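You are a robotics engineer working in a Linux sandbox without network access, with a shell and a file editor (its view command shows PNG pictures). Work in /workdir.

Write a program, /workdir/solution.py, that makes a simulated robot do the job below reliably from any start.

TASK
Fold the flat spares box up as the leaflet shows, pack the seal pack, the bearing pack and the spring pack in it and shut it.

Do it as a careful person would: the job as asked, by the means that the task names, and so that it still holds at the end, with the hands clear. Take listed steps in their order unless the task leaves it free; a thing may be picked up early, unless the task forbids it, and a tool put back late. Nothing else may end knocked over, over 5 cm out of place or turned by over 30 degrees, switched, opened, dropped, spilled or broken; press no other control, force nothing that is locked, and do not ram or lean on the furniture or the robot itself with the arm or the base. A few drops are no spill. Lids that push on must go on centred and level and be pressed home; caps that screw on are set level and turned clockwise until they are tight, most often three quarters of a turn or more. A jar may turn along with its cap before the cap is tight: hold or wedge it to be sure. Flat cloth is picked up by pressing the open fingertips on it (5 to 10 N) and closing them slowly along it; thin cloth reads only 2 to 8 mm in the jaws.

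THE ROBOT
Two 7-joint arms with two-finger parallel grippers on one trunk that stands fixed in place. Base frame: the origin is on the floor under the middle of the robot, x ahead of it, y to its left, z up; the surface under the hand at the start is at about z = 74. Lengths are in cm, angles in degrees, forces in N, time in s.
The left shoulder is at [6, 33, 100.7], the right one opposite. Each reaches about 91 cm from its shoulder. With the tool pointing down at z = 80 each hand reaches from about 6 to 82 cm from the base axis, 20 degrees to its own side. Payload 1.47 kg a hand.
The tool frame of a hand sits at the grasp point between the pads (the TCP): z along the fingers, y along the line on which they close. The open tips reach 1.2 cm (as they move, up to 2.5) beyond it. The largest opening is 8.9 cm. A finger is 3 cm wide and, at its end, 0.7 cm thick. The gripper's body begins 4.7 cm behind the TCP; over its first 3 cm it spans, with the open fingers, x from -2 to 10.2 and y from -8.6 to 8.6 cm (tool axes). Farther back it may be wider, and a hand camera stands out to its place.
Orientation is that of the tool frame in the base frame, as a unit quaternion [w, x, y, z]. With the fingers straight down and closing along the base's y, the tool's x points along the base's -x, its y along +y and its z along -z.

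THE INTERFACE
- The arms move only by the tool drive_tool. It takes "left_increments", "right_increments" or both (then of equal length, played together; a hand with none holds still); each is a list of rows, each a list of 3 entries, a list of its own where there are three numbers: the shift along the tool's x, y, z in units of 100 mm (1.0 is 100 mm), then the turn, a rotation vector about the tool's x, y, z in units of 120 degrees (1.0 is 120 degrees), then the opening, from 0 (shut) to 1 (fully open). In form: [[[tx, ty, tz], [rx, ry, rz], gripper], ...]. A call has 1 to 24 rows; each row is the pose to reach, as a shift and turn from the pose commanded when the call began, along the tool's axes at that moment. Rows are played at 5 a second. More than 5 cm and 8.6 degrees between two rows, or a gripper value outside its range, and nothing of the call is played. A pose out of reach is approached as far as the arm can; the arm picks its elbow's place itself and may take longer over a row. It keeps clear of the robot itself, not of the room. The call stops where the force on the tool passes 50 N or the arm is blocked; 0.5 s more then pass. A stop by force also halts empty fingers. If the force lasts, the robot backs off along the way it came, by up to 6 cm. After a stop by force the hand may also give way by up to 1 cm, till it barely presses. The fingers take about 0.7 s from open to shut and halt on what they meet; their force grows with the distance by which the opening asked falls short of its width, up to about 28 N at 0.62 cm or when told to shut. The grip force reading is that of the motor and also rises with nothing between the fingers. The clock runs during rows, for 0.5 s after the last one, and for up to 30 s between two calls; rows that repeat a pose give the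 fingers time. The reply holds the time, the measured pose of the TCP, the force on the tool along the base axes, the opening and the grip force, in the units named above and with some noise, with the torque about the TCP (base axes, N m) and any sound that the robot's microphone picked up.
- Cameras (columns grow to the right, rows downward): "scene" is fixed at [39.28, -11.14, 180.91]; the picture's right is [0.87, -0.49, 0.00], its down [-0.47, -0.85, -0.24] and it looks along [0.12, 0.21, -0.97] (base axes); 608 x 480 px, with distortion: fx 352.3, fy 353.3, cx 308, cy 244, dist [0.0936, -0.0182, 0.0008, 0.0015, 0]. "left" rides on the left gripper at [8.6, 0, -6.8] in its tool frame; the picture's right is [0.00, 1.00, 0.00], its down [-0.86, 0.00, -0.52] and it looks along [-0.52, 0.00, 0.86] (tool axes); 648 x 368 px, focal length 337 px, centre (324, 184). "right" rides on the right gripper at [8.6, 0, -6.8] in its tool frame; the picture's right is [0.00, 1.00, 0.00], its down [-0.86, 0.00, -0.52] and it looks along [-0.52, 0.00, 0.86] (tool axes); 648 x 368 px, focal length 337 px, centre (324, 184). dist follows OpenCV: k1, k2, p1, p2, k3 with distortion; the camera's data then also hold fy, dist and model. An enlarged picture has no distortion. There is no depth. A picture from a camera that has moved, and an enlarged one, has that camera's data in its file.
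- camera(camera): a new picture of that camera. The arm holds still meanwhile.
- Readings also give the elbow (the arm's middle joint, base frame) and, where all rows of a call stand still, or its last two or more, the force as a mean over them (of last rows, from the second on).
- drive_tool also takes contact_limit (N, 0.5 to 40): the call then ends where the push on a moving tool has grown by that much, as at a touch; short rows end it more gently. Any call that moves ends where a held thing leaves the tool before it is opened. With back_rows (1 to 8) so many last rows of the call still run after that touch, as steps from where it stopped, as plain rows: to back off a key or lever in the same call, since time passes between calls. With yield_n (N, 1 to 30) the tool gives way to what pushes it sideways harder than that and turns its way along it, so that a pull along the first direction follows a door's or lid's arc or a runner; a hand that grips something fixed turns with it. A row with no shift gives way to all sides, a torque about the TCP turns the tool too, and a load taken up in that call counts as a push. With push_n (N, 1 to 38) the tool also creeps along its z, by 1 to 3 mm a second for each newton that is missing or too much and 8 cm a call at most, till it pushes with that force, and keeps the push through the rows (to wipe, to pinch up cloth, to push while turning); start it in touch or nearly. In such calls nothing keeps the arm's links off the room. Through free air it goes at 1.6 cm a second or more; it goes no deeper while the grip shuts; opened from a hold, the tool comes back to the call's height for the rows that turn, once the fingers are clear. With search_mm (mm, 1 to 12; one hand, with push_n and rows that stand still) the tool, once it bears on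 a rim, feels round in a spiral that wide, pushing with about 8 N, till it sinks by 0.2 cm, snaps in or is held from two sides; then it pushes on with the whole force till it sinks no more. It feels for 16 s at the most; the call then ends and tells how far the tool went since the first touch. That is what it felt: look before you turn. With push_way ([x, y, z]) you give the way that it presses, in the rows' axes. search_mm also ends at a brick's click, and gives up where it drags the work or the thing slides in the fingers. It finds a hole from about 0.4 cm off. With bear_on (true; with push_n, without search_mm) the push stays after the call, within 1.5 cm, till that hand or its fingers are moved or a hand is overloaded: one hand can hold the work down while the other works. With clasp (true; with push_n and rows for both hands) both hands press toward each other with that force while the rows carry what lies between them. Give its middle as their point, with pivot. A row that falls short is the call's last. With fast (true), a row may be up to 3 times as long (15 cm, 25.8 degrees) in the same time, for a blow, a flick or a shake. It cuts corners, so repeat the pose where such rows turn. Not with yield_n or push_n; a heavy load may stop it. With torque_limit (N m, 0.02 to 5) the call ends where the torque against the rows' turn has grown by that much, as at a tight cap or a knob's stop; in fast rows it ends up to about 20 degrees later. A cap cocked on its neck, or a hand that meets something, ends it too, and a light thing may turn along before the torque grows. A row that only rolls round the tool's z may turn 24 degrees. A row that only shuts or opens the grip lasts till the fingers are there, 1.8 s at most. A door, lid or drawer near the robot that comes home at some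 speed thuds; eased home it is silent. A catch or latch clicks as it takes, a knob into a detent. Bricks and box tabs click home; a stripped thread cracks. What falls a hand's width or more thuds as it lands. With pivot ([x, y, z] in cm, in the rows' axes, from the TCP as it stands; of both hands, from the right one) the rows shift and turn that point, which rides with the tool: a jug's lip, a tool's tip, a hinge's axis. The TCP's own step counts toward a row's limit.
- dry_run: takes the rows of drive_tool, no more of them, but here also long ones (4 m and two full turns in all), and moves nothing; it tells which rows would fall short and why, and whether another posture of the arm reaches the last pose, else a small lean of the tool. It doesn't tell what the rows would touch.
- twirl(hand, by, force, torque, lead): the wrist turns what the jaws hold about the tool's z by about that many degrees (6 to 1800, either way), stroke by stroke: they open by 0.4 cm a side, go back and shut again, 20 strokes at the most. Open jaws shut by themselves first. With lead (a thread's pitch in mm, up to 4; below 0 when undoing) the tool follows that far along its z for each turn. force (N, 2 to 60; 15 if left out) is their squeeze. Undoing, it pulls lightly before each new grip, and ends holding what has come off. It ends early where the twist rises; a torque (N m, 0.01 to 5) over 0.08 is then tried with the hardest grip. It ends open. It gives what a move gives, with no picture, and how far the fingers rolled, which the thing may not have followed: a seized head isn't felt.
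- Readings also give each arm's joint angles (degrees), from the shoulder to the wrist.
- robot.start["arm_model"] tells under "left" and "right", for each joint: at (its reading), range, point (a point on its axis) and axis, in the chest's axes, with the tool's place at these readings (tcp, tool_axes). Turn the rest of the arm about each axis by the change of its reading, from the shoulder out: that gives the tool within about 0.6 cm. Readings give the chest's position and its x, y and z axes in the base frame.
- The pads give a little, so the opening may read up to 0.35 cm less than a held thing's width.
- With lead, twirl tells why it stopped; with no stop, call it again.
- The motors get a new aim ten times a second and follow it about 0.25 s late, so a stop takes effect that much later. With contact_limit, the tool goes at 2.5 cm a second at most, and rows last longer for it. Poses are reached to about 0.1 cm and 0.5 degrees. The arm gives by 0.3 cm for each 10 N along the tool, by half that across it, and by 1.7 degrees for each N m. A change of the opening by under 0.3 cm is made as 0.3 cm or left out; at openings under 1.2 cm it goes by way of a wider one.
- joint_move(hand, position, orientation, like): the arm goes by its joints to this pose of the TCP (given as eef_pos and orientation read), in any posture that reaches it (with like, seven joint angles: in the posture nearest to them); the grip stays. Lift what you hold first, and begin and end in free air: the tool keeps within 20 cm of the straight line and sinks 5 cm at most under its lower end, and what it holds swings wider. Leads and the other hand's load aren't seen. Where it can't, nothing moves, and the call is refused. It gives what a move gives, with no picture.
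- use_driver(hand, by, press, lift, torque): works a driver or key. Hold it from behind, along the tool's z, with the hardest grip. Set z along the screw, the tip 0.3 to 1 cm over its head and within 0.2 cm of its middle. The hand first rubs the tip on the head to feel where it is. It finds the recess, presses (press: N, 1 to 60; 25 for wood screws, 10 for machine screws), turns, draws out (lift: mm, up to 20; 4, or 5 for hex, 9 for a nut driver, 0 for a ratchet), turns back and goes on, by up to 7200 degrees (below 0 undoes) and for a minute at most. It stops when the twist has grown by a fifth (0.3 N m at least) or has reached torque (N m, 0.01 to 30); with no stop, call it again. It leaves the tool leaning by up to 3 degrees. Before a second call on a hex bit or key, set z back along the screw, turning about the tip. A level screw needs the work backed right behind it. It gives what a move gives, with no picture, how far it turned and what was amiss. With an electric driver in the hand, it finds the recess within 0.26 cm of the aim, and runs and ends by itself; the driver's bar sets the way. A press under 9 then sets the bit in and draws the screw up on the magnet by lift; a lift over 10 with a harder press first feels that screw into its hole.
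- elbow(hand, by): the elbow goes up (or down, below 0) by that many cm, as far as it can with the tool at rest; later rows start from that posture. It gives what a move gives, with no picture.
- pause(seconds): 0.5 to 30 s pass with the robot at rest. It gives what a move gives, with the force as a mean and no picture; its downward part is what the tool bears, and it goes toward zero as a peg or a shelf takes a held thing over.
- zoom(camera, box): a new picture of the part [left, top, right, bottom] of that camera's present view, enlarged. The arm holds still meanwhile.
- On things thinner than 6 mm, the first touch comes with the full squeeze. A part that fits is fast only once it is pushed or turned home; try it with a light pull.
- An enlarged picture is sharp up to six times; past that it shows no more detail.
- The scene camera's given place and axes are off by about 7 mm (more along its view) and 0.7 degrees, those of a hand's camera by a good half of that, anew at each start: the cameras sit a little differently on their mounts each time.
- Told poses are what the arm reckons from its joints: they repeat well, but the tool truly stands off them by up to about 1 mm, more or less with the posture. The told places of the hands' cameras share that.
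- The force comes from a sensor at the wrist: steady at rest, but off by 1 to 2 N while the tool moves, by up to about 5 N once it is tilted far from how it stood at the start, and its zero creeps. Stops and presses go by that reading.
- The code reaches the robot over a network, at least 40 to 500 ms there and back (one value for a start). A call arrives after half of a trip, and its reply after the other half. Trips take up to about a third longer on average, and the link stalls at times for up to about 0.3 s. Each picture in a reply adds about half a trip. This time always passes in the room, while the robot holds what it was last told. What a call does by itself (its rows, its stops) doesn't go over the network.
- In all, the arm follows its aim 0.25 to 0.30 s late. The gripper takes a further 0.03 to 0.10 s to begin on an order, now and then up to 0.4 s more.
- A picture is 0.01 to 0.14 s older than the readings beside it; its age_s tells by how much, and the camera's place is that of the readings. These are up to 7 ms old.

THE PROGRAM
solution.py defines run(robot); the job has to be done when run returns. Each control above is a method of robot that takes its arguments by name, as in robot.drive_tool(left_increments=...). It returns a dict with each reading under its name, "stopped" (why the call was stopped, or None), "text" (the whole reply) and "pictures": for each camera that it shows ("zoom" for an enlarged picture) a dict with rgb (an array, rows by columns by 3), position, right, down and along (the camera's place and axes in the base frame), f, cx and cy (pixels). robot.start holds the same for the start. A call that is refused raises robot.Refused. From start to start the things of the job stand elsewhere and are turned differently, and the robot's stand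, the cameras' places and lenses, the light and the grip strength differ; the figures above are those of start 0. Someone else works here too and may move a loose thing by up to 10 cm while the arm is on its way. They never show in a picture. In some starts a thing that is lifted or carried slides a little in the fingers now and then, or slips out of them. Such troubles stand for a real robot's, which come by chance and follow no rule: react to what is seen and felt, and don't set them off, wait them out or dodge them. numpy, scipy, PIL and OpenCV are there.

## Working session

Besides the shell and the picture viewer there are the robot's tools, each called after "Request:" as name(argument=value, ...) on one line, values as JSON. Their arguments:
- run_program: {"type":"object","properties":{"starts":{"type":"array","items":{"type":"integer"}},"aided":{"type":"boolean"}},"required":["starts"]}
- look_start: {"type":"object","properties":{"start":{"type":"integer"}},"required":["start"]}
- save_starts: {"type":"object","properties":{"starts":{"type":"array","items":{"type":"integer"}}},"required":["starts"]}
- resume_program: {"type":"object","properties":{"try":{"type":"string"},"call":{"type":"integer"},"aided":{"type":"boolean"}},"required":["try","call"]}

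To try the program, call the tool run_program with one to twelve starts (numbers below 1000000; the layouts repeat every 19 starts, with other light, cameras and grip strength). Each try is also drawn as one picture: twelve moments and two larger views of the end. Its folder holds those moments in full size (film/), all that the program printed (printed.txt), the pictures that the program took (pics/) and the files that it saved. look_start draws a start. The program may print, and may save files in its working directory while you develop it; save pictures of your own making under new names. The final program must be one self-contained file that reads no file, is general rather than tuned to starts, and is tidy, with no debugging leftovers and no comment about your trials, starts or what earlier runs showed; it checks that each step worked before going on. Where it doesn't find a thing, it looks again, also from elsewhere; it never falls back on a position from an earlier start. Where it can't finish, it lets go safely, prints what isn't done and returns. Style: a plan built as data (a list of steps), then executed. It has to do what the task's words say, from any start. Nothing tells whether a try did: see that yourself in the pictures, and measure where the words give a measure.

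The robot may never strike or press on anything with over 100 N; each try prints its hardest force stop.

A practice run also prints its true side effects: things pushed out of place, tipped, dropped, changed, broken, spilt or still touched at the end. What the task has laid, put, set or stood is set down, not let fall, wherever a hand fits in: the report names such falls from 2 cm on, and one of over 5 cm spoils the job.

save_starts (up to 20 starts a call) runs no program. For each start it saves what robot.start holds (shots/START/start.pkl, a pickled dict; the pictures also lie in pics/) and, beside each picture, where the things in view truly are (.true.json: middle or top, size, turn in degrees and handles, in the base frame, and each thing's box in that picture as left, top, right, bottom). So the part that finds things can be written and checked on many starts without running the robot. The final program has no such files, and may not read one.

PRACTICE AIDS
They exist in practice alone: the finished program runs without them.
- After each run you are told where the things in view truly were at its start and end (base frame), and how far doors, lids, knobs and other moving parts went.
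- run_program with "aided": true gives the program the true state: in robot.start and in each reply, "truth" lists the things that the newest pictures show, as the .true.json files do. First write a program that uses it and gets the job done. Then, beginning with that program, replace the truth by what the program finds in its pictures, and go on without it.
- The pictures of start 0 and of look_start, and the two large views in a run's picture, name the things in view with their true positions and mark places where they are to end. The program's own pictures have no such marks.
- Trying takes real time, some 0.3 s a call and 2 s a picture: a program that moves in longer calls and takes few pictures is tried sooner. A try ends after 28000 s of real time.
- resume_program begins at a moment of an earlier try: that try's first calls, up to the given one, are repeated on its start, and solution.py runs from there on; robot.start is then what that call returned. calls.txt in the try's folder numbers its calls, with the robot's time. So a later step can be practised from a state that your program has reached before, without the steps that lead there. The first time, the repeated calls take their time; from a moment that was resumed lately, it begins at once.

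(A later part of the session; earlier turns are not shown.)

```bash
        return self.angles[name] > 75

    def fold_ear(self, hand, end):
        """Sweep an ear round into the tray with a shut hand."""
        s, t, name = SIDE[hand], {'front': -1, 'back': 1}[end], f'{hand} {end} ear'
        self.hold(OTHER[hand], -3 * s, 0)
        over, dwell, rest = {'front': (153, 0.5, 78), 'back': (162, 12, 92)}[end]

        def tip(a, up=1.2, off=0.0):
            along, across = np.array([-s * sind(a), t * cosd(a), 0]), np.array([s * cosd(a), t * sind(a), 0])
            splay = cosd(self.angles[f'{hand} side']) * np.interp(a, [0, 90], [4.6, 1.5])
            point = np.array([s * (10.15 + splay), t * 6.06, up]) + along * np.interp(a, [90, 145], [3.3, 4.2])
            return self.box.tip(point + across * (0.14 + 1.5 * abs(cosd(a)) + 0.9 * abs(sind(a)) + off), s * EX)

        self.rig.move(hand, tip(0, 6.5, 1.2), tip(0, 1.2, 1.2))
        self.rig.move(hand, *[tip(a) for a in np.linspace(0, over, 14)], step=1.2, settle=2)
        self.rig.wait(dwell)
        self.rig.move(hand, *[tip(a) for a in np.linspace(over, 65, 6)], tip(65, 6.5))
        self.watch(hand)
        self.angles[name] = rest
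        self.look()
        return True

    def raise_front(self):
        """Lift the front wall by the edge of the inner wall, rubbed upward with one pad, and push it upright."""
        hand, gap = 'right', 4
        self.hold('left', 0, 4.5, bearing=75)

        def tip(out, up):
            return self.box.tip([0, -6.43 - out, up], -EX, lean(6, EY), gap, at=(0, -gap / 2, 0))

        def catch():
            self.rig.move(hand, tip(10.7, floor), tip(9.9, floor), step=0.5)
            self.rig.press(hand, [self.rig.cmd[hand]] * 6, 7, way=self.box.R[:, 1])

        def rub(*heights):
            start, now = self.rig.cmd[hand], self.rig.tip(hand, (0, -gap / 2, 0))[2] - self.eyes.table - floor
            poses = [start.moved(self.box.R @ [0, (z * z - now * now) / 15, z - now]) for z in heights]
            self.rig.press(hand, poses, 7, way=self.box.R[:, 1], settle=2)

        self.rig.move(hand, tip(10.9, 9))
        floor = self.land(hand, tip(10.8, 0))
        catch()
        rub(0.2, 0.4, 0.6, 0.9, 1.2, 1.6, 2.0)
        rub(2.4, 2.8, 3.2, 3.6, 4.0)
        self.rig.wait(15)
        self.rig.sync(hand)
        self.rig.move(hand, tip(10, 1.5), tip(10.7, 0.6), step=1)
        catch()
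        rub(0.2, 0.4, 0.6, 0.9, 1.2, 1.6, 2.0)
        rub(2.4, 2.8, 3.2, 3.6, 4.0)
        rub(4.3, 4.6, 4.9, 5.2)
        rub(5.4, 5.6, 5.8, 6.0)
        self.rig.move(hand, tip(5, 5.8), tip(3, 6.3), tip(0.1, 6.3), tip(-0.5, 6.3), step=0.6, settle=6)
        self.rig.move(hand, tip(2, 7), tip(7, 7.5), tip(8.5, 11), step=1.5)
        self.watch(hand)
        self.loose.update({'wall top': 6.0, 'inner wall': 6.0})
        self.look(front_wall=47)
        return self.angles['front wall'] > 35

    def roll_front(self):
        """Roll the inner wall over the ears, pinch it against the front wall and press its tabs into the slots."""
        hand, X = 'right', -2.5
        self.hold('left', 2.5, 3.8, bearing=30, tilt=18)

        def tip(Y, z, gap=0.0, tilt=0.0):
            return self.box.tip([X, Y, z], -EX, lean(tilt, EY), gap, at=(0, gap / 2 + 0.28, 0))

        def roll(a, radius):
            top = min(a, 90)
            return (-6.3 + 0.64 * sind(top) + radius * sind(a) - 0.44 * cosd(a),
                    4.93 + 0.64 * cosd(top) + radius * cosd(a) + 0.14 * sind(a))

        def straddle(a):
            Y, z = roll(a, 3.4)
            return tip(Y, z, Y - 0.28 - np.interp(a, [110, 130], [-8, -6.65]), np.interp(a, [94, 110], [-6, 0]))

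        def jaws(gap, z, pull=0.0):
            return self.box.tip([X, -6.62 + gap / 2 - pull, z + 0.08 * pull], -EX, gap=gap)

        self.rig.move(hand, tip(-13, 14), tip(-15, 10), tip(-15, 5.8))
        self.rig.move(hand, *[tip(-6.93 - 8.6 * cosd(a), 8.6 * sind(a)) for a in range(48, 89, 8)],
                      *[tip(*roll(a, 3.7)) for a in (0, 15, 30, 40, 50, 60, 68, 78, 88)], step=1, settle=2)
        self.rig.move(hand, *[tip(*roll(88 + gap, 3.7 - gap * 0.05), gap, -gap * 1.2)
                              for gap in np.arange(1.3, 5.4, 0.4)], settle=2)
        self.rig.move(hand, *[straddle(a) for a in (94, 100, 107, 114, 121, 128, 130)], step=1, settle=1)
        self.rig.move(hand, *[jaws(3.6, z) for z in (2.2, 1.7, 1.2, 0.8, 0.5)], settle=2)
        self.rig.move(hand, *[jaws(gap, 0.6) for gap in (3.2, 2.8, 2.4, 2.0, 1.6)], jaws(1.4, 0.6).opened(0), settle=2)
        for pull in np.arange(0.5, 2.6, 0.5):
            if self.rig.gap(hand) > 1.1:
                self.rig.move(hand, jaws(1.4, 0.6, pull).opened(0), settle=3)
        self.rig.move(hand, jaws(0.9, 0.6).opened(0), settle=2)
        self.rig.move(hand, jaws(0.9, 0.6).opened(3), settle=2)
        self.rig.move(hand, jaws(0.9, 7).opened(3))
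        self.press_tabs(hand)
        self.release()
        if self.rig.heard.count('click') < 2:
            self.press_tabs('left')
        self.angles.update({'front wall': 89.5, 'wall top': 81, 'inner wall': 98, 'left side': 89.5, 'right side': 89.5,
                            'left front ear': 90, 'right front ear': 90})
        self.loose = {}
        self.look()
        return self.rig.heard.count('click') >= 2

    def press_tabs(self, hand):
        s = SIDE[hand]
        top = self.box.tip([4 * s, -6.1, 5.6], s * EX)
        self.rig.move(hand, top.moved(EZ * 3), top, settle=2)
        self.rig.tare(hand)
        for force in (10, 20):
            if self.rig.heard.count('click') < 2:
                self.rig.press(hand, [self.rig.cmd[hand]] * 6, force)
        self.rig.move(hand, self.raised(hand, 9))
        self.rig.sync(hand)
        self.watch(hand)

    # ------------------------------------------------------------ the lid

    def side_grip(self, frame, gap=0.0, lift=0.0):
        """The right hand's pose astride its side wall."""
        return Pose(frame.point([-10.15, -2.5, 4.26 + lift]), frame.R @ aim(-EZ, -EY), gap)

    def take_tray(self):
        """Take the tray by a side wall and slide it to where the lid is worked; the hand stays on."""
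        near = self.sides[0]
        goal = Frame(float(np.clip(53.5, near + 8, near + 24)), -6, self.eyes.table, 90)
        self.rig.move('right', self.side_grip(self.box, 3, 10), self.side_grip(self.box, 3, 4), settle=1)
        self.rig.move('right', self.side_grip(self.box, 3), contact_limit=6)
        self.rig.move('right', self.side_grip(self.box), settle=3)
        if self.rig.gap('right') < 0.08:
            raise Trouble('the fingers missed the side wall')
        self.rig.move('right', self.side_grip(self.box, 0, 0.2), self.side_grip(goal, 0, 0.2), self.side_grip(goal),
                      step=1.5, settle=2, carrying=True)
        self.box = goal
        self.watch('left')
        self.look()
        if np.linalg.norm(self.box.origin - goal.origin) > 1.5 or abs(wrap(self.box.yaw - 90)) > 5:
            raise Trouble('the tray slipped in the fingers')

    def leave_tray(self):
        pose = self.rig.cmd['right'].opened(2)
        self.rig.move('right', pose, settle=2)
        self.rig.move('right', pose.moved(EZ * 8))
        self.watch('right')

    def raise_back(self):
        """Get a finger under the end of the lid, where it overhangs the table, and push the back wall up."""
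        self.take_tray()

        def tip(wall, lid, along, tilt, off=0.0):
            crease, u, inward = lid_axes(wall, lid)
            z, face = lean(tilt, -EY), np.array([0, -cosd(tilt), sind(tilt)])
            point = crease + u * along - inward * 0.14 + (z * 2.5 - face * (1.1 + off) if along > 15 else -face * 0.55)
            return self.box.tip(point + EX * 4, EX, z)

        under = tip(0, 0, 15.7, 25, 1.5)
        self.rig.move('left', under.moved(EZ * 12), under)
        lifts = (0, 0), (2, 1.5), (4, 3), (7, 5), (11, 8), (16, 12), (22, 16), (28, 21), (34, 26), (40, 30)
        self.rig.move('left', *[tip(wall, lid, 15.7, 25) for wall, lid in lifts], step=1.5)
        self.rig.move('left', tip(50, 35, 12, 35), tip(62, 33, 8.5, 45), tip(72, 25, 5, 50), tip(82, 15, 1.5, 50),
                      tip(91, 10, -0.7, 50), tip(94, 10, -0.7, 50), step=1.2)
        self.rig.wait(15)
        self.rig.move('left', tip(80, 15, 1.5, 50), tip(66, 20, 6, 50), tip(54, 16, 12, 40), tip(50, 14, 17, 25, 2),
                      step=2)
        self.angles.update({'back wall': 44, 'lid': 18})
        self.rig.move('left', self.raised('left', 22))
        self.watch('left')
        self.leave_tray()
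        self.look(back_wall=44, lid=18)
        return self.angles['back wall'] > 30

    def lid_now(self):
        return lid_axes(self.angles['back wall'], self.angles['lid'])

    def beside_lid(self, hand):
        return self.box.tip([SIDE[hand] * 20, 12, 24], SIDE[hand] * EX)

    def roll_wings(self):
        """Take both wings by their faces and roll them up."""
        crease, u, inward = self.lid_now()

        def grip(hand, a, gap=0.0, back=0.0):
            wing = SIDE[hand] * EX * cosd(a) + inward * sind(a)
            point = crease + SIDE[hand] * EX * 9.7 + u * 7.8 + wing * 2.3
            return self.box.tip(point, wing, -u * cosd(15) - wing * sind(15)).opened(gap).backed(back)

        now = {h: self.angles.get(f'{h} wing', 0) for h in HANDS}
        self.rig.go({h: [self.beside_lid(h), grip(h, now[h], 5, 7), grip(h, now[h], 5)] for h in HANDS})
        self.rig.go({h: [grip(h, now[h])] for h in HANDS}, settle=3)
        self.rig.go({h: [grip(h, a) for a in np.linspace(now[h], 88, 12)[1:]] for h in HANDS}, settle=8)
        self.rig.go({h: [grip(h, a) for a in (80, 72, 64, 56, 48)] for h in HANDS})
        self.rig.go({h: [grip(h, 48, 2)] for h in HANDS}, settle=2)
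        self.rig.go({h: [grip(h, 48, 2, 10)] for h in HANDS})
        self.watch(*HANDS)
        self.look(left_wing=46, right_wing=46)
        return all(self.angles[f'{h} wing'] > 33 for h in HANDS)

    def pinch_wings(self):
        """Squeeze both wings nearly flat against the lid, so that they spring back to a right angle."""
        crease, u, inward = self.lid_now()

        def pinch(hand, a, clear=0.0, wide=0.0):
            out = SIDE[hand] * EX
            z, x = -u * cosd(35) - out * sind(35), out * cosd(35) - u * sind(35)
            depth = 3 * sind(a) - 0.14 * cosd(a) + wide
            gap = depth + 0.14 + clear
            point = crease + u * 8 + out * (9.7 + 3 * cosd(a) + 0.14 * sind(a)) + inward * (depth - gap / 2)
            return self.box.tip(point + x * 1.5, x, z, gap)

        over = {h: 166 if 70 < self.angles[f'{h} wing'] < 88 else 157 for h in HANDS}
        start = {h: pinch(h, 25, 1, 0.6).moved(self.box.R @ EX * SIDE[h]) for h in HANDS}
        self.rig.go({h: [self.beside_lid(h), start[h].backed(4), start[h]] for h in HANDS})
        self.rig.go({h: [pinch(h, a, np.interp(a, [90, 110], [0.4, 0])) for a in (*range(45, 146, 10), over[h])]
                     for h in HANDS}, settle=3)
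        self.rig.wait(10)
        self.rig.go({h: [pinch(h, a, 0.6 * (a < 100)) for a in (140, 125, 110, 95, 80, 65)]
                     + [pinch(h, 65, 0.6).backed(6), self.beside_lid(h)] for h in HANDS})
        self.watch(*HANDS)
        self.look(left_wing=93, right_wing=93)
        return all(self.angles[f'{h} wing'] > 85 for h in HANDS)

    def fold_flap(self):
        """Take the lid's flap by its faces and bend it in."""
        crease, u, inward = self.lid_now()

        def grip(a, gap=0.0, back=0.0):
            flap = u * cosd(a) + inward * sind(a)
            return self.box.tip(crease + u * 11.81 + flap * (1.1 + back) + EX * 3, EX, -flap).opened(gap)

        now = self.angles.get('flap', 0)
        self.stand_aside('right')
        self.rig.move('left', grip(now, 5, 7), grip(now, 5))
        self.rig.move('left', grip(now), settle=3)
        self.rig.move('left', *[grip(a) for a in np.linspace(now, 98, 13)[1:]], settle=2)
        self.rig.wait(10)
        self.rig.move('left', grip(85), grip(70), grip(58))
        self.rig.move('left', grip(58, 2), settle=2)
        self.rig.move('left', grip(58, 2, 6), self.box.tip([14, 2, 26], EX))
        self.watch(*HANDS)
        self.look(flap=55)
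        return self.angles['flap'] > 42

    # ------------------------------------------------------------ packing and shutting

    def in_slot(self, name):
        frame, pack = self.packs[name], PACKS[name]
        off = np.abs(self.box.local(frame.origin)[:2] - [pack.slot, 0.4])
        period = 90 if pack.width == pack.length else 180
        return off[0] < 0.9 and off[1] < 1.0 and abs((frame.yaw - self.box.yaw + 45) % period - 45) < 12

    def put_in(self, name):
        """Set a pack down in its place in the tray."""
        pack = PACKS[name]
        self.stand_aside('left' if self.packs[name].origin[1] < self.box.origin[1] else 'right')
        hand, hold = self.pick(name)
        s, start = SIDE[hand], self.held_frame(name, hand)
        yaw = self.box.yaw + (90 * (1 - s) / 2 * 2 - 90 if pack.width == pack.length else 180)
        x = turn(EZ, yaw) @ hold[:, 0]
        if x @ (EX + s * EY) < 0:
            yaw += 180
        slot = Frame(*self.box.point([pack.slot, 0.4, CARD]), yaw)
        near = Frame(*self.box.point([s * 17, -1, 0]), yaw)
        if abs(self.box.local(start.origin)[0]) < 17:
            route = [(start, 5.7), (slot, 5.4)]
        else:
            height = max(1.0, self.height_over(name, start.origin, near.origin))
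            route = [(start, height), (near, height), (near, 5.7), (slot, 5.4)]
        self.carry(name, hand, hold, route)
        self.rig.move(hand, self.raised(hand, 20))
        self.watch(*HANDS)
        views = [self.eyes.view(h) for h in HANDS]
        return self.find_box(views) and self.find_pack(name, views) and self.in_slot(name)

    def lid_push(self, wall, lid, along, tilt, off=0.0):
        """The left hand's pose with its shut tip on the outside of the lid."""
        crease, u, inward = lid_axes(wall, lid)
        z, face = lean(tilt, -EY), np.array([0, -cosd(tilt), sind(tilt)])
        bulge = max(p @ inward for s in (1, -1) for p in (s * face * 0.55, s * face * 1.25 - z * 0.9))
        return self.box.tip(crease + u * along - inward * (0.14 + off + bulge) + EX * 0.5, EX, z)

    def flap_push(self, lid, flap, off=0.0):
        """The right hand's pose with the edge of its shut tip on the outside of the flap."""
        crease, u, inward = lid_axes(90, lid)
        along, face = u * cosd(flap) + inward * sind(flap), u * sind(flap) - inward * cosd(flap)
        tilt = np.interp(flap + lid - 90, [10, 50], [0, 12])
        return self.box.tip(crease + u * 11.81 + along * 2.1 + face * (0.14 + off), -EY, lean(tilt, EY),
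                            at=(-1.5, 0, 0))

    def shut_lid(self):
        """Swing the lid over, tuck its flap in behind the front wall and press it level."""
        rig, box = self.rig, self.box
        wall, lid = self.angles['back wall'], self.angles['lid']

        def swing(t, off=0.0):
            return self.lid_push(wall + (90 - wall) * t, lid + (46 - lid) * t, 8, 45, off)

        def rim(up):
            return box.tip([-1, -6.5, 5.07 + up], -EY, lean(18, EY))

        def behind(off, up=0.0):
            return box.tip([0, 7.41 + off, 3.2 + up], EX, lean(20, -EY))

        rig.move('left', box.tip([20, 18, 24], EX))
        rig.move('right', box.tip([-6, -8, 16], -EY), rim(4), rim(0.3), settle=2)
        rig.tare('right')
        rig.press('right', [rig.cmd['right']] * 6, 8, way=-EZ, bear_on=True)
        rig.move('left', swing(0, 3).moved(EZ * 8), swing(0, 2))
        rig.move('left', *[swing(t) for t in np.linspace(0, 1, 11)], step=1.5, settle=2)
        rig.sync('right')
        rig.move('right', rig.cmd['right'].moved(EZ), box.tip([-1, -9.5, 10], -EY, lean(6, EY)),
                 box.tip([-1, -9.5, 15], -EY))
        rig.sync('right')
        flap = self.angles['flap']
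        rig.move('right', self.flap_push(46, flap, 2), self.flap_push(46, flap), self.flap_push(50, flap + 2),
                 self.flap_push(53, flap + 3), step=1, settle=2)
        rig.move('left', swing(1, 2), behind(2, 6), behind(1), behind(0), step=2, settle=2)
        tuck = (58, 65), (62, 75), (65, 88), (68, 98), (72, 102), (76, 102), (78, 103)
        rig.move('right', *[self.flap_push(*angles) for angles in tuck], step=0.6, settle=2)
        rig.move('left', behind(1), step=0.5)
        rig.move('left', behind(1, 7), self.lid_push(90, 77, 7.5, 30, 2.5), self.lid_push(90, 78, 7.5, 30), step=1.5,
                 settle=2)
        rig.move('right', self.flap_push(78, 103, 0.8).moved(EZ * 0.5), self.flap_push(78, 103, 1.5).moved(EZ * 8),
                 step=1)
        rig.move('left', self.lid_push(90, 92, 7.5, 30), step=0.3, settle=2)
        rig.wait(15)
        rig.move('left', self.lid_push(90, 84, 7.5, 30), step=0.3)
        self.angles.update({'back wall': 88, 'lid': 92, 'flap': 88})
        self.watch(*HANDS)
        self.look(back_wall=88, lid=92)
        return self.angles['back wall'] + self.angles['lid'] > 174
E
cat > f_plan.py <<'E'


# ---------------------------------------------------------------- the plan

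TABLE = 74.0
Step = namedtuple('Step', 'name action arguments tries')
PLAN = [
    Step('find the box and the packs', Job.survey, (), 2),
    Step('set the packs aside', Job.clear_packs, (), 5),
    Step('turn the flat box lid toward the robot', Job.bring_box, (), 3),
    Step('check the cameras on the flat box', Job.calibrate, (), 3),
    Step('fold the right side up', Job.fold_side, ('right',), 4),
    Step('fold the left side up', Job.fold_side, ('left',), 4),
    Step('fold the left front ear in', Job.fold_ear, ('left', 'front'), 3),
    Step('fold the left back ear in', Job.fold_ear, ('left', 'back'), 3),
    Step('fold the right front ear in', Job.fold_ear, ('right', 'front'), 3),
    Step('fold the right back ear in', Job.fold_ear, ('right', 'back'), 3),
    Step('fold the front wall up', Job.raise_front, (), 4),
    Step('roll the inner wall over and lock its tabs', Job.roll_front, (), 3),
    Step('fold the back wall and the lid up', Job.raise_back, (), 3),
    Step('fold the wings up', Job.roll_wings, (), 3),
    Step('fold the wings in', Job.pinch_wings, (), 3),
    Step('fold the flap in', Job.fold_flap, (), 3),
    *[Step(f'pack the {name}', Job.put_in, (name,), 5) for name in PACKS],
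    Step('shut the lid', Job.shut_lid, (), 4),
]


def attempt(job, step):
    """Try a step till it has worked, looking afresh after any trouble."""
    for _ in range(step.tries):
        try:
            if step.action(job, *step.arguments):
                return True
            print(f'{step.name}: it did not work')
        except Trouble as trouble:
            print(f'{step.name}: {trouble}')
            try:
                job.let_go()
                if job.box:
                    job.watch(*HANDS)
                    job.look()
            except Trouble as more:
                print(f'{step.name}: {more}')
    return False


def run(robot):
    job = Job(robot)
    for done, step in enumerate(PLAN):
        if not attempt(job, step):
            print('Not done: ' + '; '.join(left.name for left in PLAN[done:]))
            break
    else:
        print('The box is folded, packed and shut.')
    try:
        job.let_go()
    except Trouble as trouble:
        print(f'letting go: {trouble}')
E
cat > z_dev.py <<'E'

import builtins, pickle, time, traceback
_log = open('log.txt', 'w')
def print(*a, **k):
    builtins.print(*a, **k, file=_log, flush=True)
log = print
np.set_printoptions(precision=2, suppress=True, linewidth=200)
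TRUTH, NCALL, DATA, STEP = {}, [0], [], ['']
USE_TRUTH = False
def tname(n):
    n = n.replace('flat spares box ', '').replace('lid wing', 'wing').replace('lid flap', 'flap')
    return n.replace('left', '@').replace('right', 'left').replace('@', 'right')
def short(n): return n if n == 'lid' else ''.join(w[0] for w in n.split())
_call = Rig.call
def _dev_call(self, name, **args):
    r = _call(self, name, **args)
    NCALL[0] += 1
    for t in r.get('truth') or []:
        TRUTH[tname(t['name'])] = dict(t, call=NCALL[0])
    if r.get('stopped') or 'out of reach' in r['text']:
        log('   [%d] STOP' % NCALL[0], (r.get('stopped') or ''.join(re.findall('.*out of reach.*', r['text'])))[:130])
    if 'heard' in r['text']: log('   [%d]' % NCALL[0], *re.findall('heard.*', r['text']))
    if name == 'camera' and args['camera'] in HANDS:
        h = args['camera']
        DATA.append(dict(tag=STEP[0], call=NCALL[0], hand=h, pic={k: v for k, v in r['pictures'][h].items() if k != 'rgb'}, png=cv2.imencode('.png', r['pictures'][h]['rgb'])[1], truth=r.get('truth'), pose={k: (self.measured(k).p, self.measured(k).R, self.gap(k)) for k in HANDS}))
    return r
Rig.call = _dev_call
def true_box():
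    b = TRUTH['flat spares box']; yaws = [b['yaw']]
    for k, off in (('front wall', 180), ('back wall', 0), ('right side', 90), ('left side', -90)):
        if k in TRUTH:
            a = TRUTH[k]['axis']; d = wrap(math.degrees(math.atan2(a[1], a[0])) - off - b['yaw'])
            if abs(d) < 1: yaws += [b['yaw'] + d] * 2
    return Frame(*b['centre'][:2], 74, np.mean(yaws))
_find_box = Job.find_box
FITS = []
_fit_box = Job.fit_box
def _dev_fit_box(self, *a, **k):
    f = _fit_box(self, *a, **k); FITS.append(f); return f
Job.fit_box = _dev_fit_box
def _dev_find_box(self, views, folded=()):
    FITS.clear(); before = dict(box=self.box and (*self.box.origin, self.box.yaw), angles=dict(self.angles), loose=dict(self.loose), folded=list(folded), n=len(views), mount=dict(self.eyes.mount), white=dict(self.eyes.white))
    DATA[-1]['look'] = before
    ok = _find_box(self, views, folded)
    s = '  [%d] look %s' % (NCALL[0], ' '.join('%.2f/%d' % (f.share, f.count) for f in FITS))
    if self.box: s += ' at %.1f %.1f %.0f' % (*self.box.origin[:2], self.box.yaw)
    if 'flat spares box' in TRUTH and self.box:
        t = true_box(); e = t.local(self.box.origin); s += ' err %.2f %.2f %.1f |' % (e[0], e[1], wrap(self.box.yaw - t.yaw))
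        for n in BOX.hinges:
            if n in TRUTH and TRUTH[n]['call'] > NCALL[0] - len(views):
                a = TRUTH[n]['now']; d = self.angles.get(n, 0) - a
                if n in folded or abs(d) > 3 or abs(a - TRUTH.get('_' + n, 0)) > 3: s += ' %s %.0f(%+.0f)' % (short(n), a, d); TRUTH['_' + n] = a
                if USE_TRUTH: self.angles[n] = a if abs(a) > 0.5 else 0
        if USE_TRUTH: self.box, ok = t, True
    else: s += ' |' + ''.join(' %s %.0f' % (short(n), self.angles[n]) for n in folded)
    log(s)
    return ok
Job.find_box = _dev_find_box
_find_pack = Job.find_pack
def _dev_find_pack(self, name, views):
    ok = _find_pack(self, name, views)
    e = self.packs[name].origin[:2] - TRUTH[name]['centre'][:2] if ok and name in TRUTH else None
    if not ok or e is not None and np.abs(e).max() > (0.3 if self.eyes.mount['left'].any() else 0.9): log('  [%d] pack' % NCALL[0], name, ok, e)
    return ok
Job.find_pack = _dev_find_pack
_attempt = attempt
def attempt(job, step):
    STEP[0] = step.name
    state = {k: v for k, v in job.__dict__.items() if k not in ('rig', 'eyes')}
    enc = lambda v: ('F', *v.origin, v.yaw) if isinstance(v, Frame) else {k: enc(x) for k, x in v.items()} if isinstance(v, dict) else v
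    STATES[step.name] = pickle.dumps(dict(call=NCALL[0], job=enc(state), mount=job.eyes.mount, white=job.eyes.white, table=job.eyes.table, heard=job.rig.heard, cmd={h: (c.p, c.R, c.gap) for h, c in job.rig.cmd.items()}, model=MODEL[0]))
    log('[%d] t=%.0f %s' % (NCALL[0], job.rig.last['t'], step.name))
    return _attempt(job, step)
STATES, MODEL, RESUME = {}, [None], None
_run = run
def run(robot):
    try:
        if RESUME:
            import base64, zlib
            name, blob = RESUME; st = pickle.loads(zlib.decompress(base64.b64decode(blob)))
            robot.start.setdefault('arm_model', st['model'][0]); robot.start.setdefault('chest position', st['model'][1])
            for h in HANDS:
                c = st['cmd'][h]; x, y, z, w = Rotation.from_matrix(c[1]).as_quat()
                for k, v in (('_eef_pos', list(c[0])), ('_orientation', [w, x, y, z]), ('_finger_gap', c[2]), ('_ft_force', [0, 0, 0])): robot.start.setdefault(h + k, v)
            robot.start.setdefault('t', 0)
            dec = lambda v: Frame(*v[1:]) if isinstance(v, tuple) and v and v[0] == 'F' else {k: dec(x) for k, x in v.items()} if isinstance(v, dict) else v
            init = Job.__init__
            def _init(self, robot):
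                init(self, robot); self.__dict__.update(dec(st['job'])); self.eyes.mount, self.eyes.white, self.eyes.table = st['mount'], st['white'], st['table']
                self.rig.heard = st['heard']; self.rig.cmd = {h: Pose(*c) for h, c in st['cmd'].items()}
            Job.__init__ = _init; NCALL[0] = st['call']
            del PLAN[:[s.name for s in PLAN].index(name)]
        MODEL[0] = (robot.start['arm_model'], robot.start['chest position'])
        _run(robot)
    except Exception:
        log(traceback.format_exc()[-900:])
    finally:
        pickle.dump(DATA, open('data.pkl', 'wb')); pickle.dump(STATES, open('states.pkl', 'wb'))
E
cat > mk <<'E'
#!/usr/bin/env python3
"""mk [final] [truth] [RUN STEPWORDS] [extra.py]"""
import sys,pickle,zlib,base64
a=sys.argv[1:]; P='/workdir/src/'
s=''.join(open(P+f).read() for f in ('a_base.py','b_model.py','c_eyes.py','d_job.py','e_fold.py','f_plan.py'))
if 'final' not in a:
    s+=open(P+'z_dev.py').read()
    if 'truth' in a: s+='\nUSE_TRUTH = True\n'; a.remove('truth')
    for f in [x for x in a if x.endswith('.py')]: s+='\n'+open(P+f).read(); a.remove(f)
    if a:
        S=pickle.load(open(f'/workdir/runs/{a[0]}/states.pkl','rb')); name=[n for n in S if a[1] in n][0]
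        s+=f'\nRESUME = ({name!r}, {base64.b64encode(zlib.compress(S[name]))!r})\n'; print(name,'call',pickle.loads(S[name])['call'])
compile(s,'solution.py','exec'); open('/workdir/solution.py','w').write(s)
E
cat > lg <<'E'
#!/bin/bash
cd /workdir; n=$(ls runs | tail -1 | cut -c1-3); for d in runs/${1:-$n}*; do echo "== $d"; cat $d/log.txt; done; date
E
chmod +x mk lg; ./mk truth; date
```

```text
[0.05 0.06] -0.17 0.92 [(array([-0.03, -0.27, -0.89]), array([ 0.31, -0.25, -0.56])), (array([ 0.26, -0.01,  0.17]), array([ 0.05, -0.37, -0.11]))]
[-0.04  0.01] -0.09 0.97 [(array([ 0.03, -0.04, -0.33]), array([ 0.28,  0.3 , -0.45])), (array([ 0.26, -0.44, -0.27]), array([-0.02, -0.05,  0.36]))]
[0.02 0.05] -0.15 0.92 [(array([ 0.06,  0.23, -0.27]), array([0.48, 0.08, 0.18])), (array([-0.53,  0.27, -0.28]), array([-0.26, -0.32,  0.3 ]))]
[0.09 0.15] -0.42 0.92 [(array([ 0.14, -0.11,  0.02]), array([ 0.12,  0.11, -0.06])), (array([-0.35, -0.77, -0.38]), array([-0.25,  0.02,  0.22]))]
('back ear', 0) 265 top -0.00 bottom -0.02 sd px 0.67 at [12.28 11.67]
('back ear', 90) 442 top -0.01 bottom -0.01 sd px 0.45 at [14.32  8.2 ]
('back ear', 118) 201 top -0.02 bottom -0.02 sd px 0.52 at [14.19 10.7 ]
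('back wall', 0) 19 top 0.14 bottom 0.14 sd px 0.71 at [ 9.9 11.2]
('flap', 0) 584 top -0.02 bottom 0.03 sd px 0.65 at [ 4.01 26.9 ]
('flap', 105) 315 top -0.02 bottom -0.01 sd px 0.74 at [ 8.65 24.85]
('front ear', 0) 227 top -0.02 bottom 0.01 sd px 0.66 at [ 12.05 -12.  ]
('front ear', 62) 107 top -0.01 bottom -0.01 sd px 0.58 at [ 14.2  -11.02]
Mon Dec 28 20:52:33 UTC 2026
```

Request:
run_program(starts=[13], aided=true)

```text
start 13: the program ran to its end; ended at 499 s after 241 calls; force stops 0; side effects: none; picture: runs/052_start13/film.png
truly, at the start (base frame, cm): flat spares box middle [59.3, -1.1, 74.1], turned 61.0 degrees; seal pack middle [60.9, 25.5, 74.9], turned 96.0 degrees; flat spares box inside top [59.2, -1.0, 74.3], turned 61.0 degrees; bearing pack middle [55.1, -25.0, 74.9], turned -5.0 degrees; spring pack middle [64.7, -34.4, 74.9], turned -128.0 degrees; flat spares box lid middle [44.4, 7.3, 74.1], turned to -0.0 degrees (shut 90.0, open 0.0); flat spares box right lid wing middle [49.8, 17.4, 74.1], turned to 0.0 degrees (shut 90.0, open 0.0); flat spares box lid flap middle [37.5, 11.2, 74.1], turned to -0.0 degrees (shut 90.0, open 0.0); flat spares box back wall middle [51.6, 3.2, 74.1], turned to -0.0 degrees (shut 90.0, open 0.0); flat spares box right back ear middle [57.8, 14.1, 74.1], turned to 0.0 degrees (shut 90.0, open 0.0); flat spares box left lid wing middle [38.5, -2.6, 74.1], turned to 0.0 degrees (shut 90.0, open 0.0); flat spares box left back ear middle [45.5, -7.7, 74.1], turned to 0.0 degrees (shut 90.0, open 0.0); flat spares box left side middle [53.1, -12.1, 74.1], turned to 0.0 degrees (shut 90.0, open 0.0); flat spares box right side middle [65.5, 9.8, 74.1], turned to 0.0 degrees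 (shut 90.0, open 0.0); flat spares box left front ear middle [61.0, -16.5, 74.1], turned to -0.0 degrees (shut 90.0, open 0.0); flat spares box front wall middle [67.0, -5.4, 74.1], turned to -0.0 degrees (shut 90.0, open 0.0)
truly, at the end (base frame, cm): flat spares box middle [58.0, -41.7, 75.1], turned 59.0 degrees; seal pack middle [60.9, 25.5, 74.9], turned 96.0 degrees; flat spares box inside top [57.8, -41.6, 75.2], turned 59.0 degrees; bearing pack middle [57.6, -26.2, 74.9], turned -25.0 degrees; spring pack middle [68.0, -32.0, 74.9], turned -144.0 degrees; flat spares box left lid wing middle [42.0, -43.0, 82.6], turned to 103.0 degrees (shut 90.0, open 0.0); flat spares box lid flap middle [41.3, -31.8, 87.2], turned to -0.3 degrees (shut 90.0, open 0.0); flat spares box right lid wing middle [52.0, -25.7, 82.5], turned to 56.1 degrees (shut 90.0, open 0.0); flat spares box lid middle [45.8, -34.4, 81.3], turned to 15.7 degrees (shut 90.0, open 0.0); flat spares box left side middle [52.5, -50.2, 77.4], turned to 90.8 degrees (shut 90.0, open 0.0); flat spares box left back ear middle [48.9, -44.9, 76.6], turned to 94.4 degrees (shut 90.0, open 0.0); flat spares box wall top middle [62.6, -44.4, 80.7], turned to 81.0 degrees (shut 90.0, open 0.0); flat spares box back wall middle [50.8, -37.4, 75.5], turned to 41.8 degrees (shut 90.0, open 0.0); flat spares box inner wall middle [62.5, -44.4, 78.4], turned to 98.0 degrees (shut 90.0, open 0.0); flat spares box front wall middle [63.2, -44.7, 78.4], turned to 89.5 degrees (shut 90.0, open 0.0); flat spares box right back ear middle [56.5, -32.1, 76.7], turned to 94.7 degrees (shut 90.0, open 0.0)
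truly, parts that move: flat spares box lid turns from 90 (shut) to 0 (open) degrees: -0 at the start, -0.4 to 26.9 on the way, 15.7 at the end; flat spares box right lid wing turns from 90 (shut) to 0 (open) degrees: 0 at the start, 0 to 96.3 on the way, 56.1 at the end; flat spares box lid flap turns from 90 (shut) to 0 (open) degrees: -0 at the start, -1.2 to 5.2 on the way, -0.3 at the end; flat spares box back wall turns from 90 (shut) to 0 (open) degrees: -0 at the start, -0.2 to 83 on the way, 41.8 at the end; flat spares box right back ear turns from 90 (shut) to 0 (open) degrees: 0 at the start, -6.7 to 160.2 on the way, 94.7 at the end; flat spares box left lid wing turns from 90 (shut) to 0 (open) degrees: 0 at the start, -0.4 to 172 on the way, 103 at the end; flat spares box left back ear turns from 90 (shut) to 0 (open) degrees: 0 at the start, -5.4 to 160.2 on the way, 94.4 at the end; flat spares box left side turns from 90 (shut) to 0 (open) degrees: 0 at the start, 0 to 137.1 on the way, 90.8 at the end
```

```bash
/workdir/src/lg
```

```text
== runs/052_start13
[0] t=0 find the box and the packs
  [8] look 0.69/409 at 59.7 -0.6 61 err 0.57 -0.10 -0.1 |
[8] t=14 set the packs aside
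  [26] look 0.67/394 0.68/406 at 59.7 -0.6 61 err 0.62 -0.10 -0.1 |
[26] t=37 turn the flat box lid toward the robot
  [34] look 0.62/318 0.72/356 at 57.3 -8.7 61 err 0.40 -0.22 -0.2 |
  [42] look 0.64/272 0.68/292 at 56.6 -9.4 89 err -0.44 -0.40 0.3 |
  [50] look 0.62/263 0.60/255 at 52.8 -8.6 90 err 0.27 -0.36 0.1 |
[50] t=73 check the cameras on the flat box
  [53] look 0.91/352 at 52.9 -9.0 89 err -0.10 -0.48 -1.3 |
  [56] look 0.60/254 0.58/248 at 52.6 -8.6 90 err 0.35 -0.23 0.4 |
  [59] look 0.62/159 0.62/160 at 52.8 -8.7 90 err 0.24 -0.38 -0.4 |
  [62] look 0.62/264 0.63/262 at 52.8 -9.5 90 err -0.65 -0.37 -0.3 |
[63] t=86 fold the right side up
  [68] look 0.95/204 at 52.8 -9.1 90 err 0.01 -0.10 -0.3 |
  [84] look 0.93/169 at 53.1 -8.9 90 err 0.13 -0.15 0.0 | rs 82(+2)
[84] t=133 fold the left side up
  [91] look 0.82/169 at 53.0 -8.8 90 err 0.01 -0.13 0.1 |
  [106] look 0.80/147 at 53.4 -9.0 90 err 0.14 -0.14 -0.1 | ls 82(+38)
[106] t=181 fold the left front ear in
  [113] look 0.81/148 at 53.4 -8.9 90 err 0.09 -0.13 -0.2 | ls 79(+4) lfe 81(-3)
[113] t=194 fold the left back ear in
  [120] look 0.78/131 at 53.5 -8.9 90 err 0.06 -0.13 -0.3 | lbe 95(-3)
[120] t=216 fold the right front ear in
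  [127] look 0.96/187 at 53.6 -9.1 90 err 0.05 -0.12 -0.3 |
  [134] look 0.98/164 at 53.7 -9.2 90 err 0.11 -0.14 -0.2 | rs 79(+6) rfe 81(-3)
[134] t=239 fold the right back ear in
  [141] look 0.98/164 at 53.8 -9.3 90 err 0.10 -0.09 -0.1 | rbe 95(-3)
[141] t=262 fold the front wall up
  [148] look 0.97/149 at 53.7 -9.2 90 err 0.06 -0.15 0.1 |
  [170] look 0.92/141 at 53.9 -9.3 90 err 0.17 -0.07 0.3 | fw 46(-2)
[170] t=328 roll the inner wall over and lock its tabs
  [177] look 0.89/158 at 53.9 -9.2 90 err 0.16 -0.12 0.3 |
   [191] heard: click, click
  [197] look 0.90/368 at 54.0 -9.2 91 err 0.08 -0.09 0.1 | wt 81(+0) iw 98(-0) ls 89(+1) lfe 90(+0) rs 89(+1) rfe 90(+0)
[197] t=378 fold the back wall and the lid up
  [204] look 0.75/162 at 53.6 -5.9 90 err 0.07 -0.06 -0.4 | fw 90(+0)
  [216] look 0.92/311 at 53.6 -5.9 90 err 0.14 -0.12 0.0 | lid 18(+1)
[216] t=432 fold the wings up
  [225] look 0.92/305 at 53.6 -6.0 90 err 0.12 -0.08 -0.3 | lw 46(-0) rw 46(-1)
[225] t=448 fold the wings in
  [232] look 0.01/3 0.13/29 at 53.5 -6.1 90 err 19.20 1.10 0.0 | bw 40(+4) lid 14(+4) lw 56(+37) rw 172(-79)
fold the wings in: it did not work
  [239] look 0.02/9 0.30/87 at 54.6 -25.3 90 err 12.37 11.29 30.7 | lw 56(+37) rw 103(-10)
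fold the wings in: it did not work
   [240] STOP left hand out of reach, approached as far as the arm can: row 3 (row 3: the arm is stretched; short by 2.5 cm and 6.0 degrees)
fold the wings in: left hand out of reach, approached as far as the arm can: row 3 (row 3: the arm is stretched; short by 2.5 cm and 6.0 degrees)
   [241] STOP left hand out of reach, approached as far as the arm can: row 2 (row 2: the arm is stretched; short by 3.8 cm and 5.0 degrees)
fold the wings in: left hand out of reach, approached as far as the arm can: row 2 (row 2: the arm is stretched; short by 3.8 cm and 5.0 degrees)
Not done: fold the wings in; fold the flap in; pack the seal pack; pack the bearing pack; pack the spring pack; shut the lid
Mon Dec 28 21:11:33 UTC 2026
```

```bash
cd /workdir && ls && wc -l src/* && cat mk && cat src/a_base.py
```

```text
dev
pics
runs
shots
solution.py
src
start0
  271 src/a_base.py
   93 src/b_model.py
  240 src/c_eyes.py
  433 src/d_job.py
  358 src/e_fold.py
   59 src/f_plan.py
    2 src/lg
   13 src/mk
   20 src/off.py
   20 src/res.py
   34 src/t_survey.py
   14 src/vz.py
   98 src/z_dev.py
 1655 totalcat: mk: No such file or directory
```

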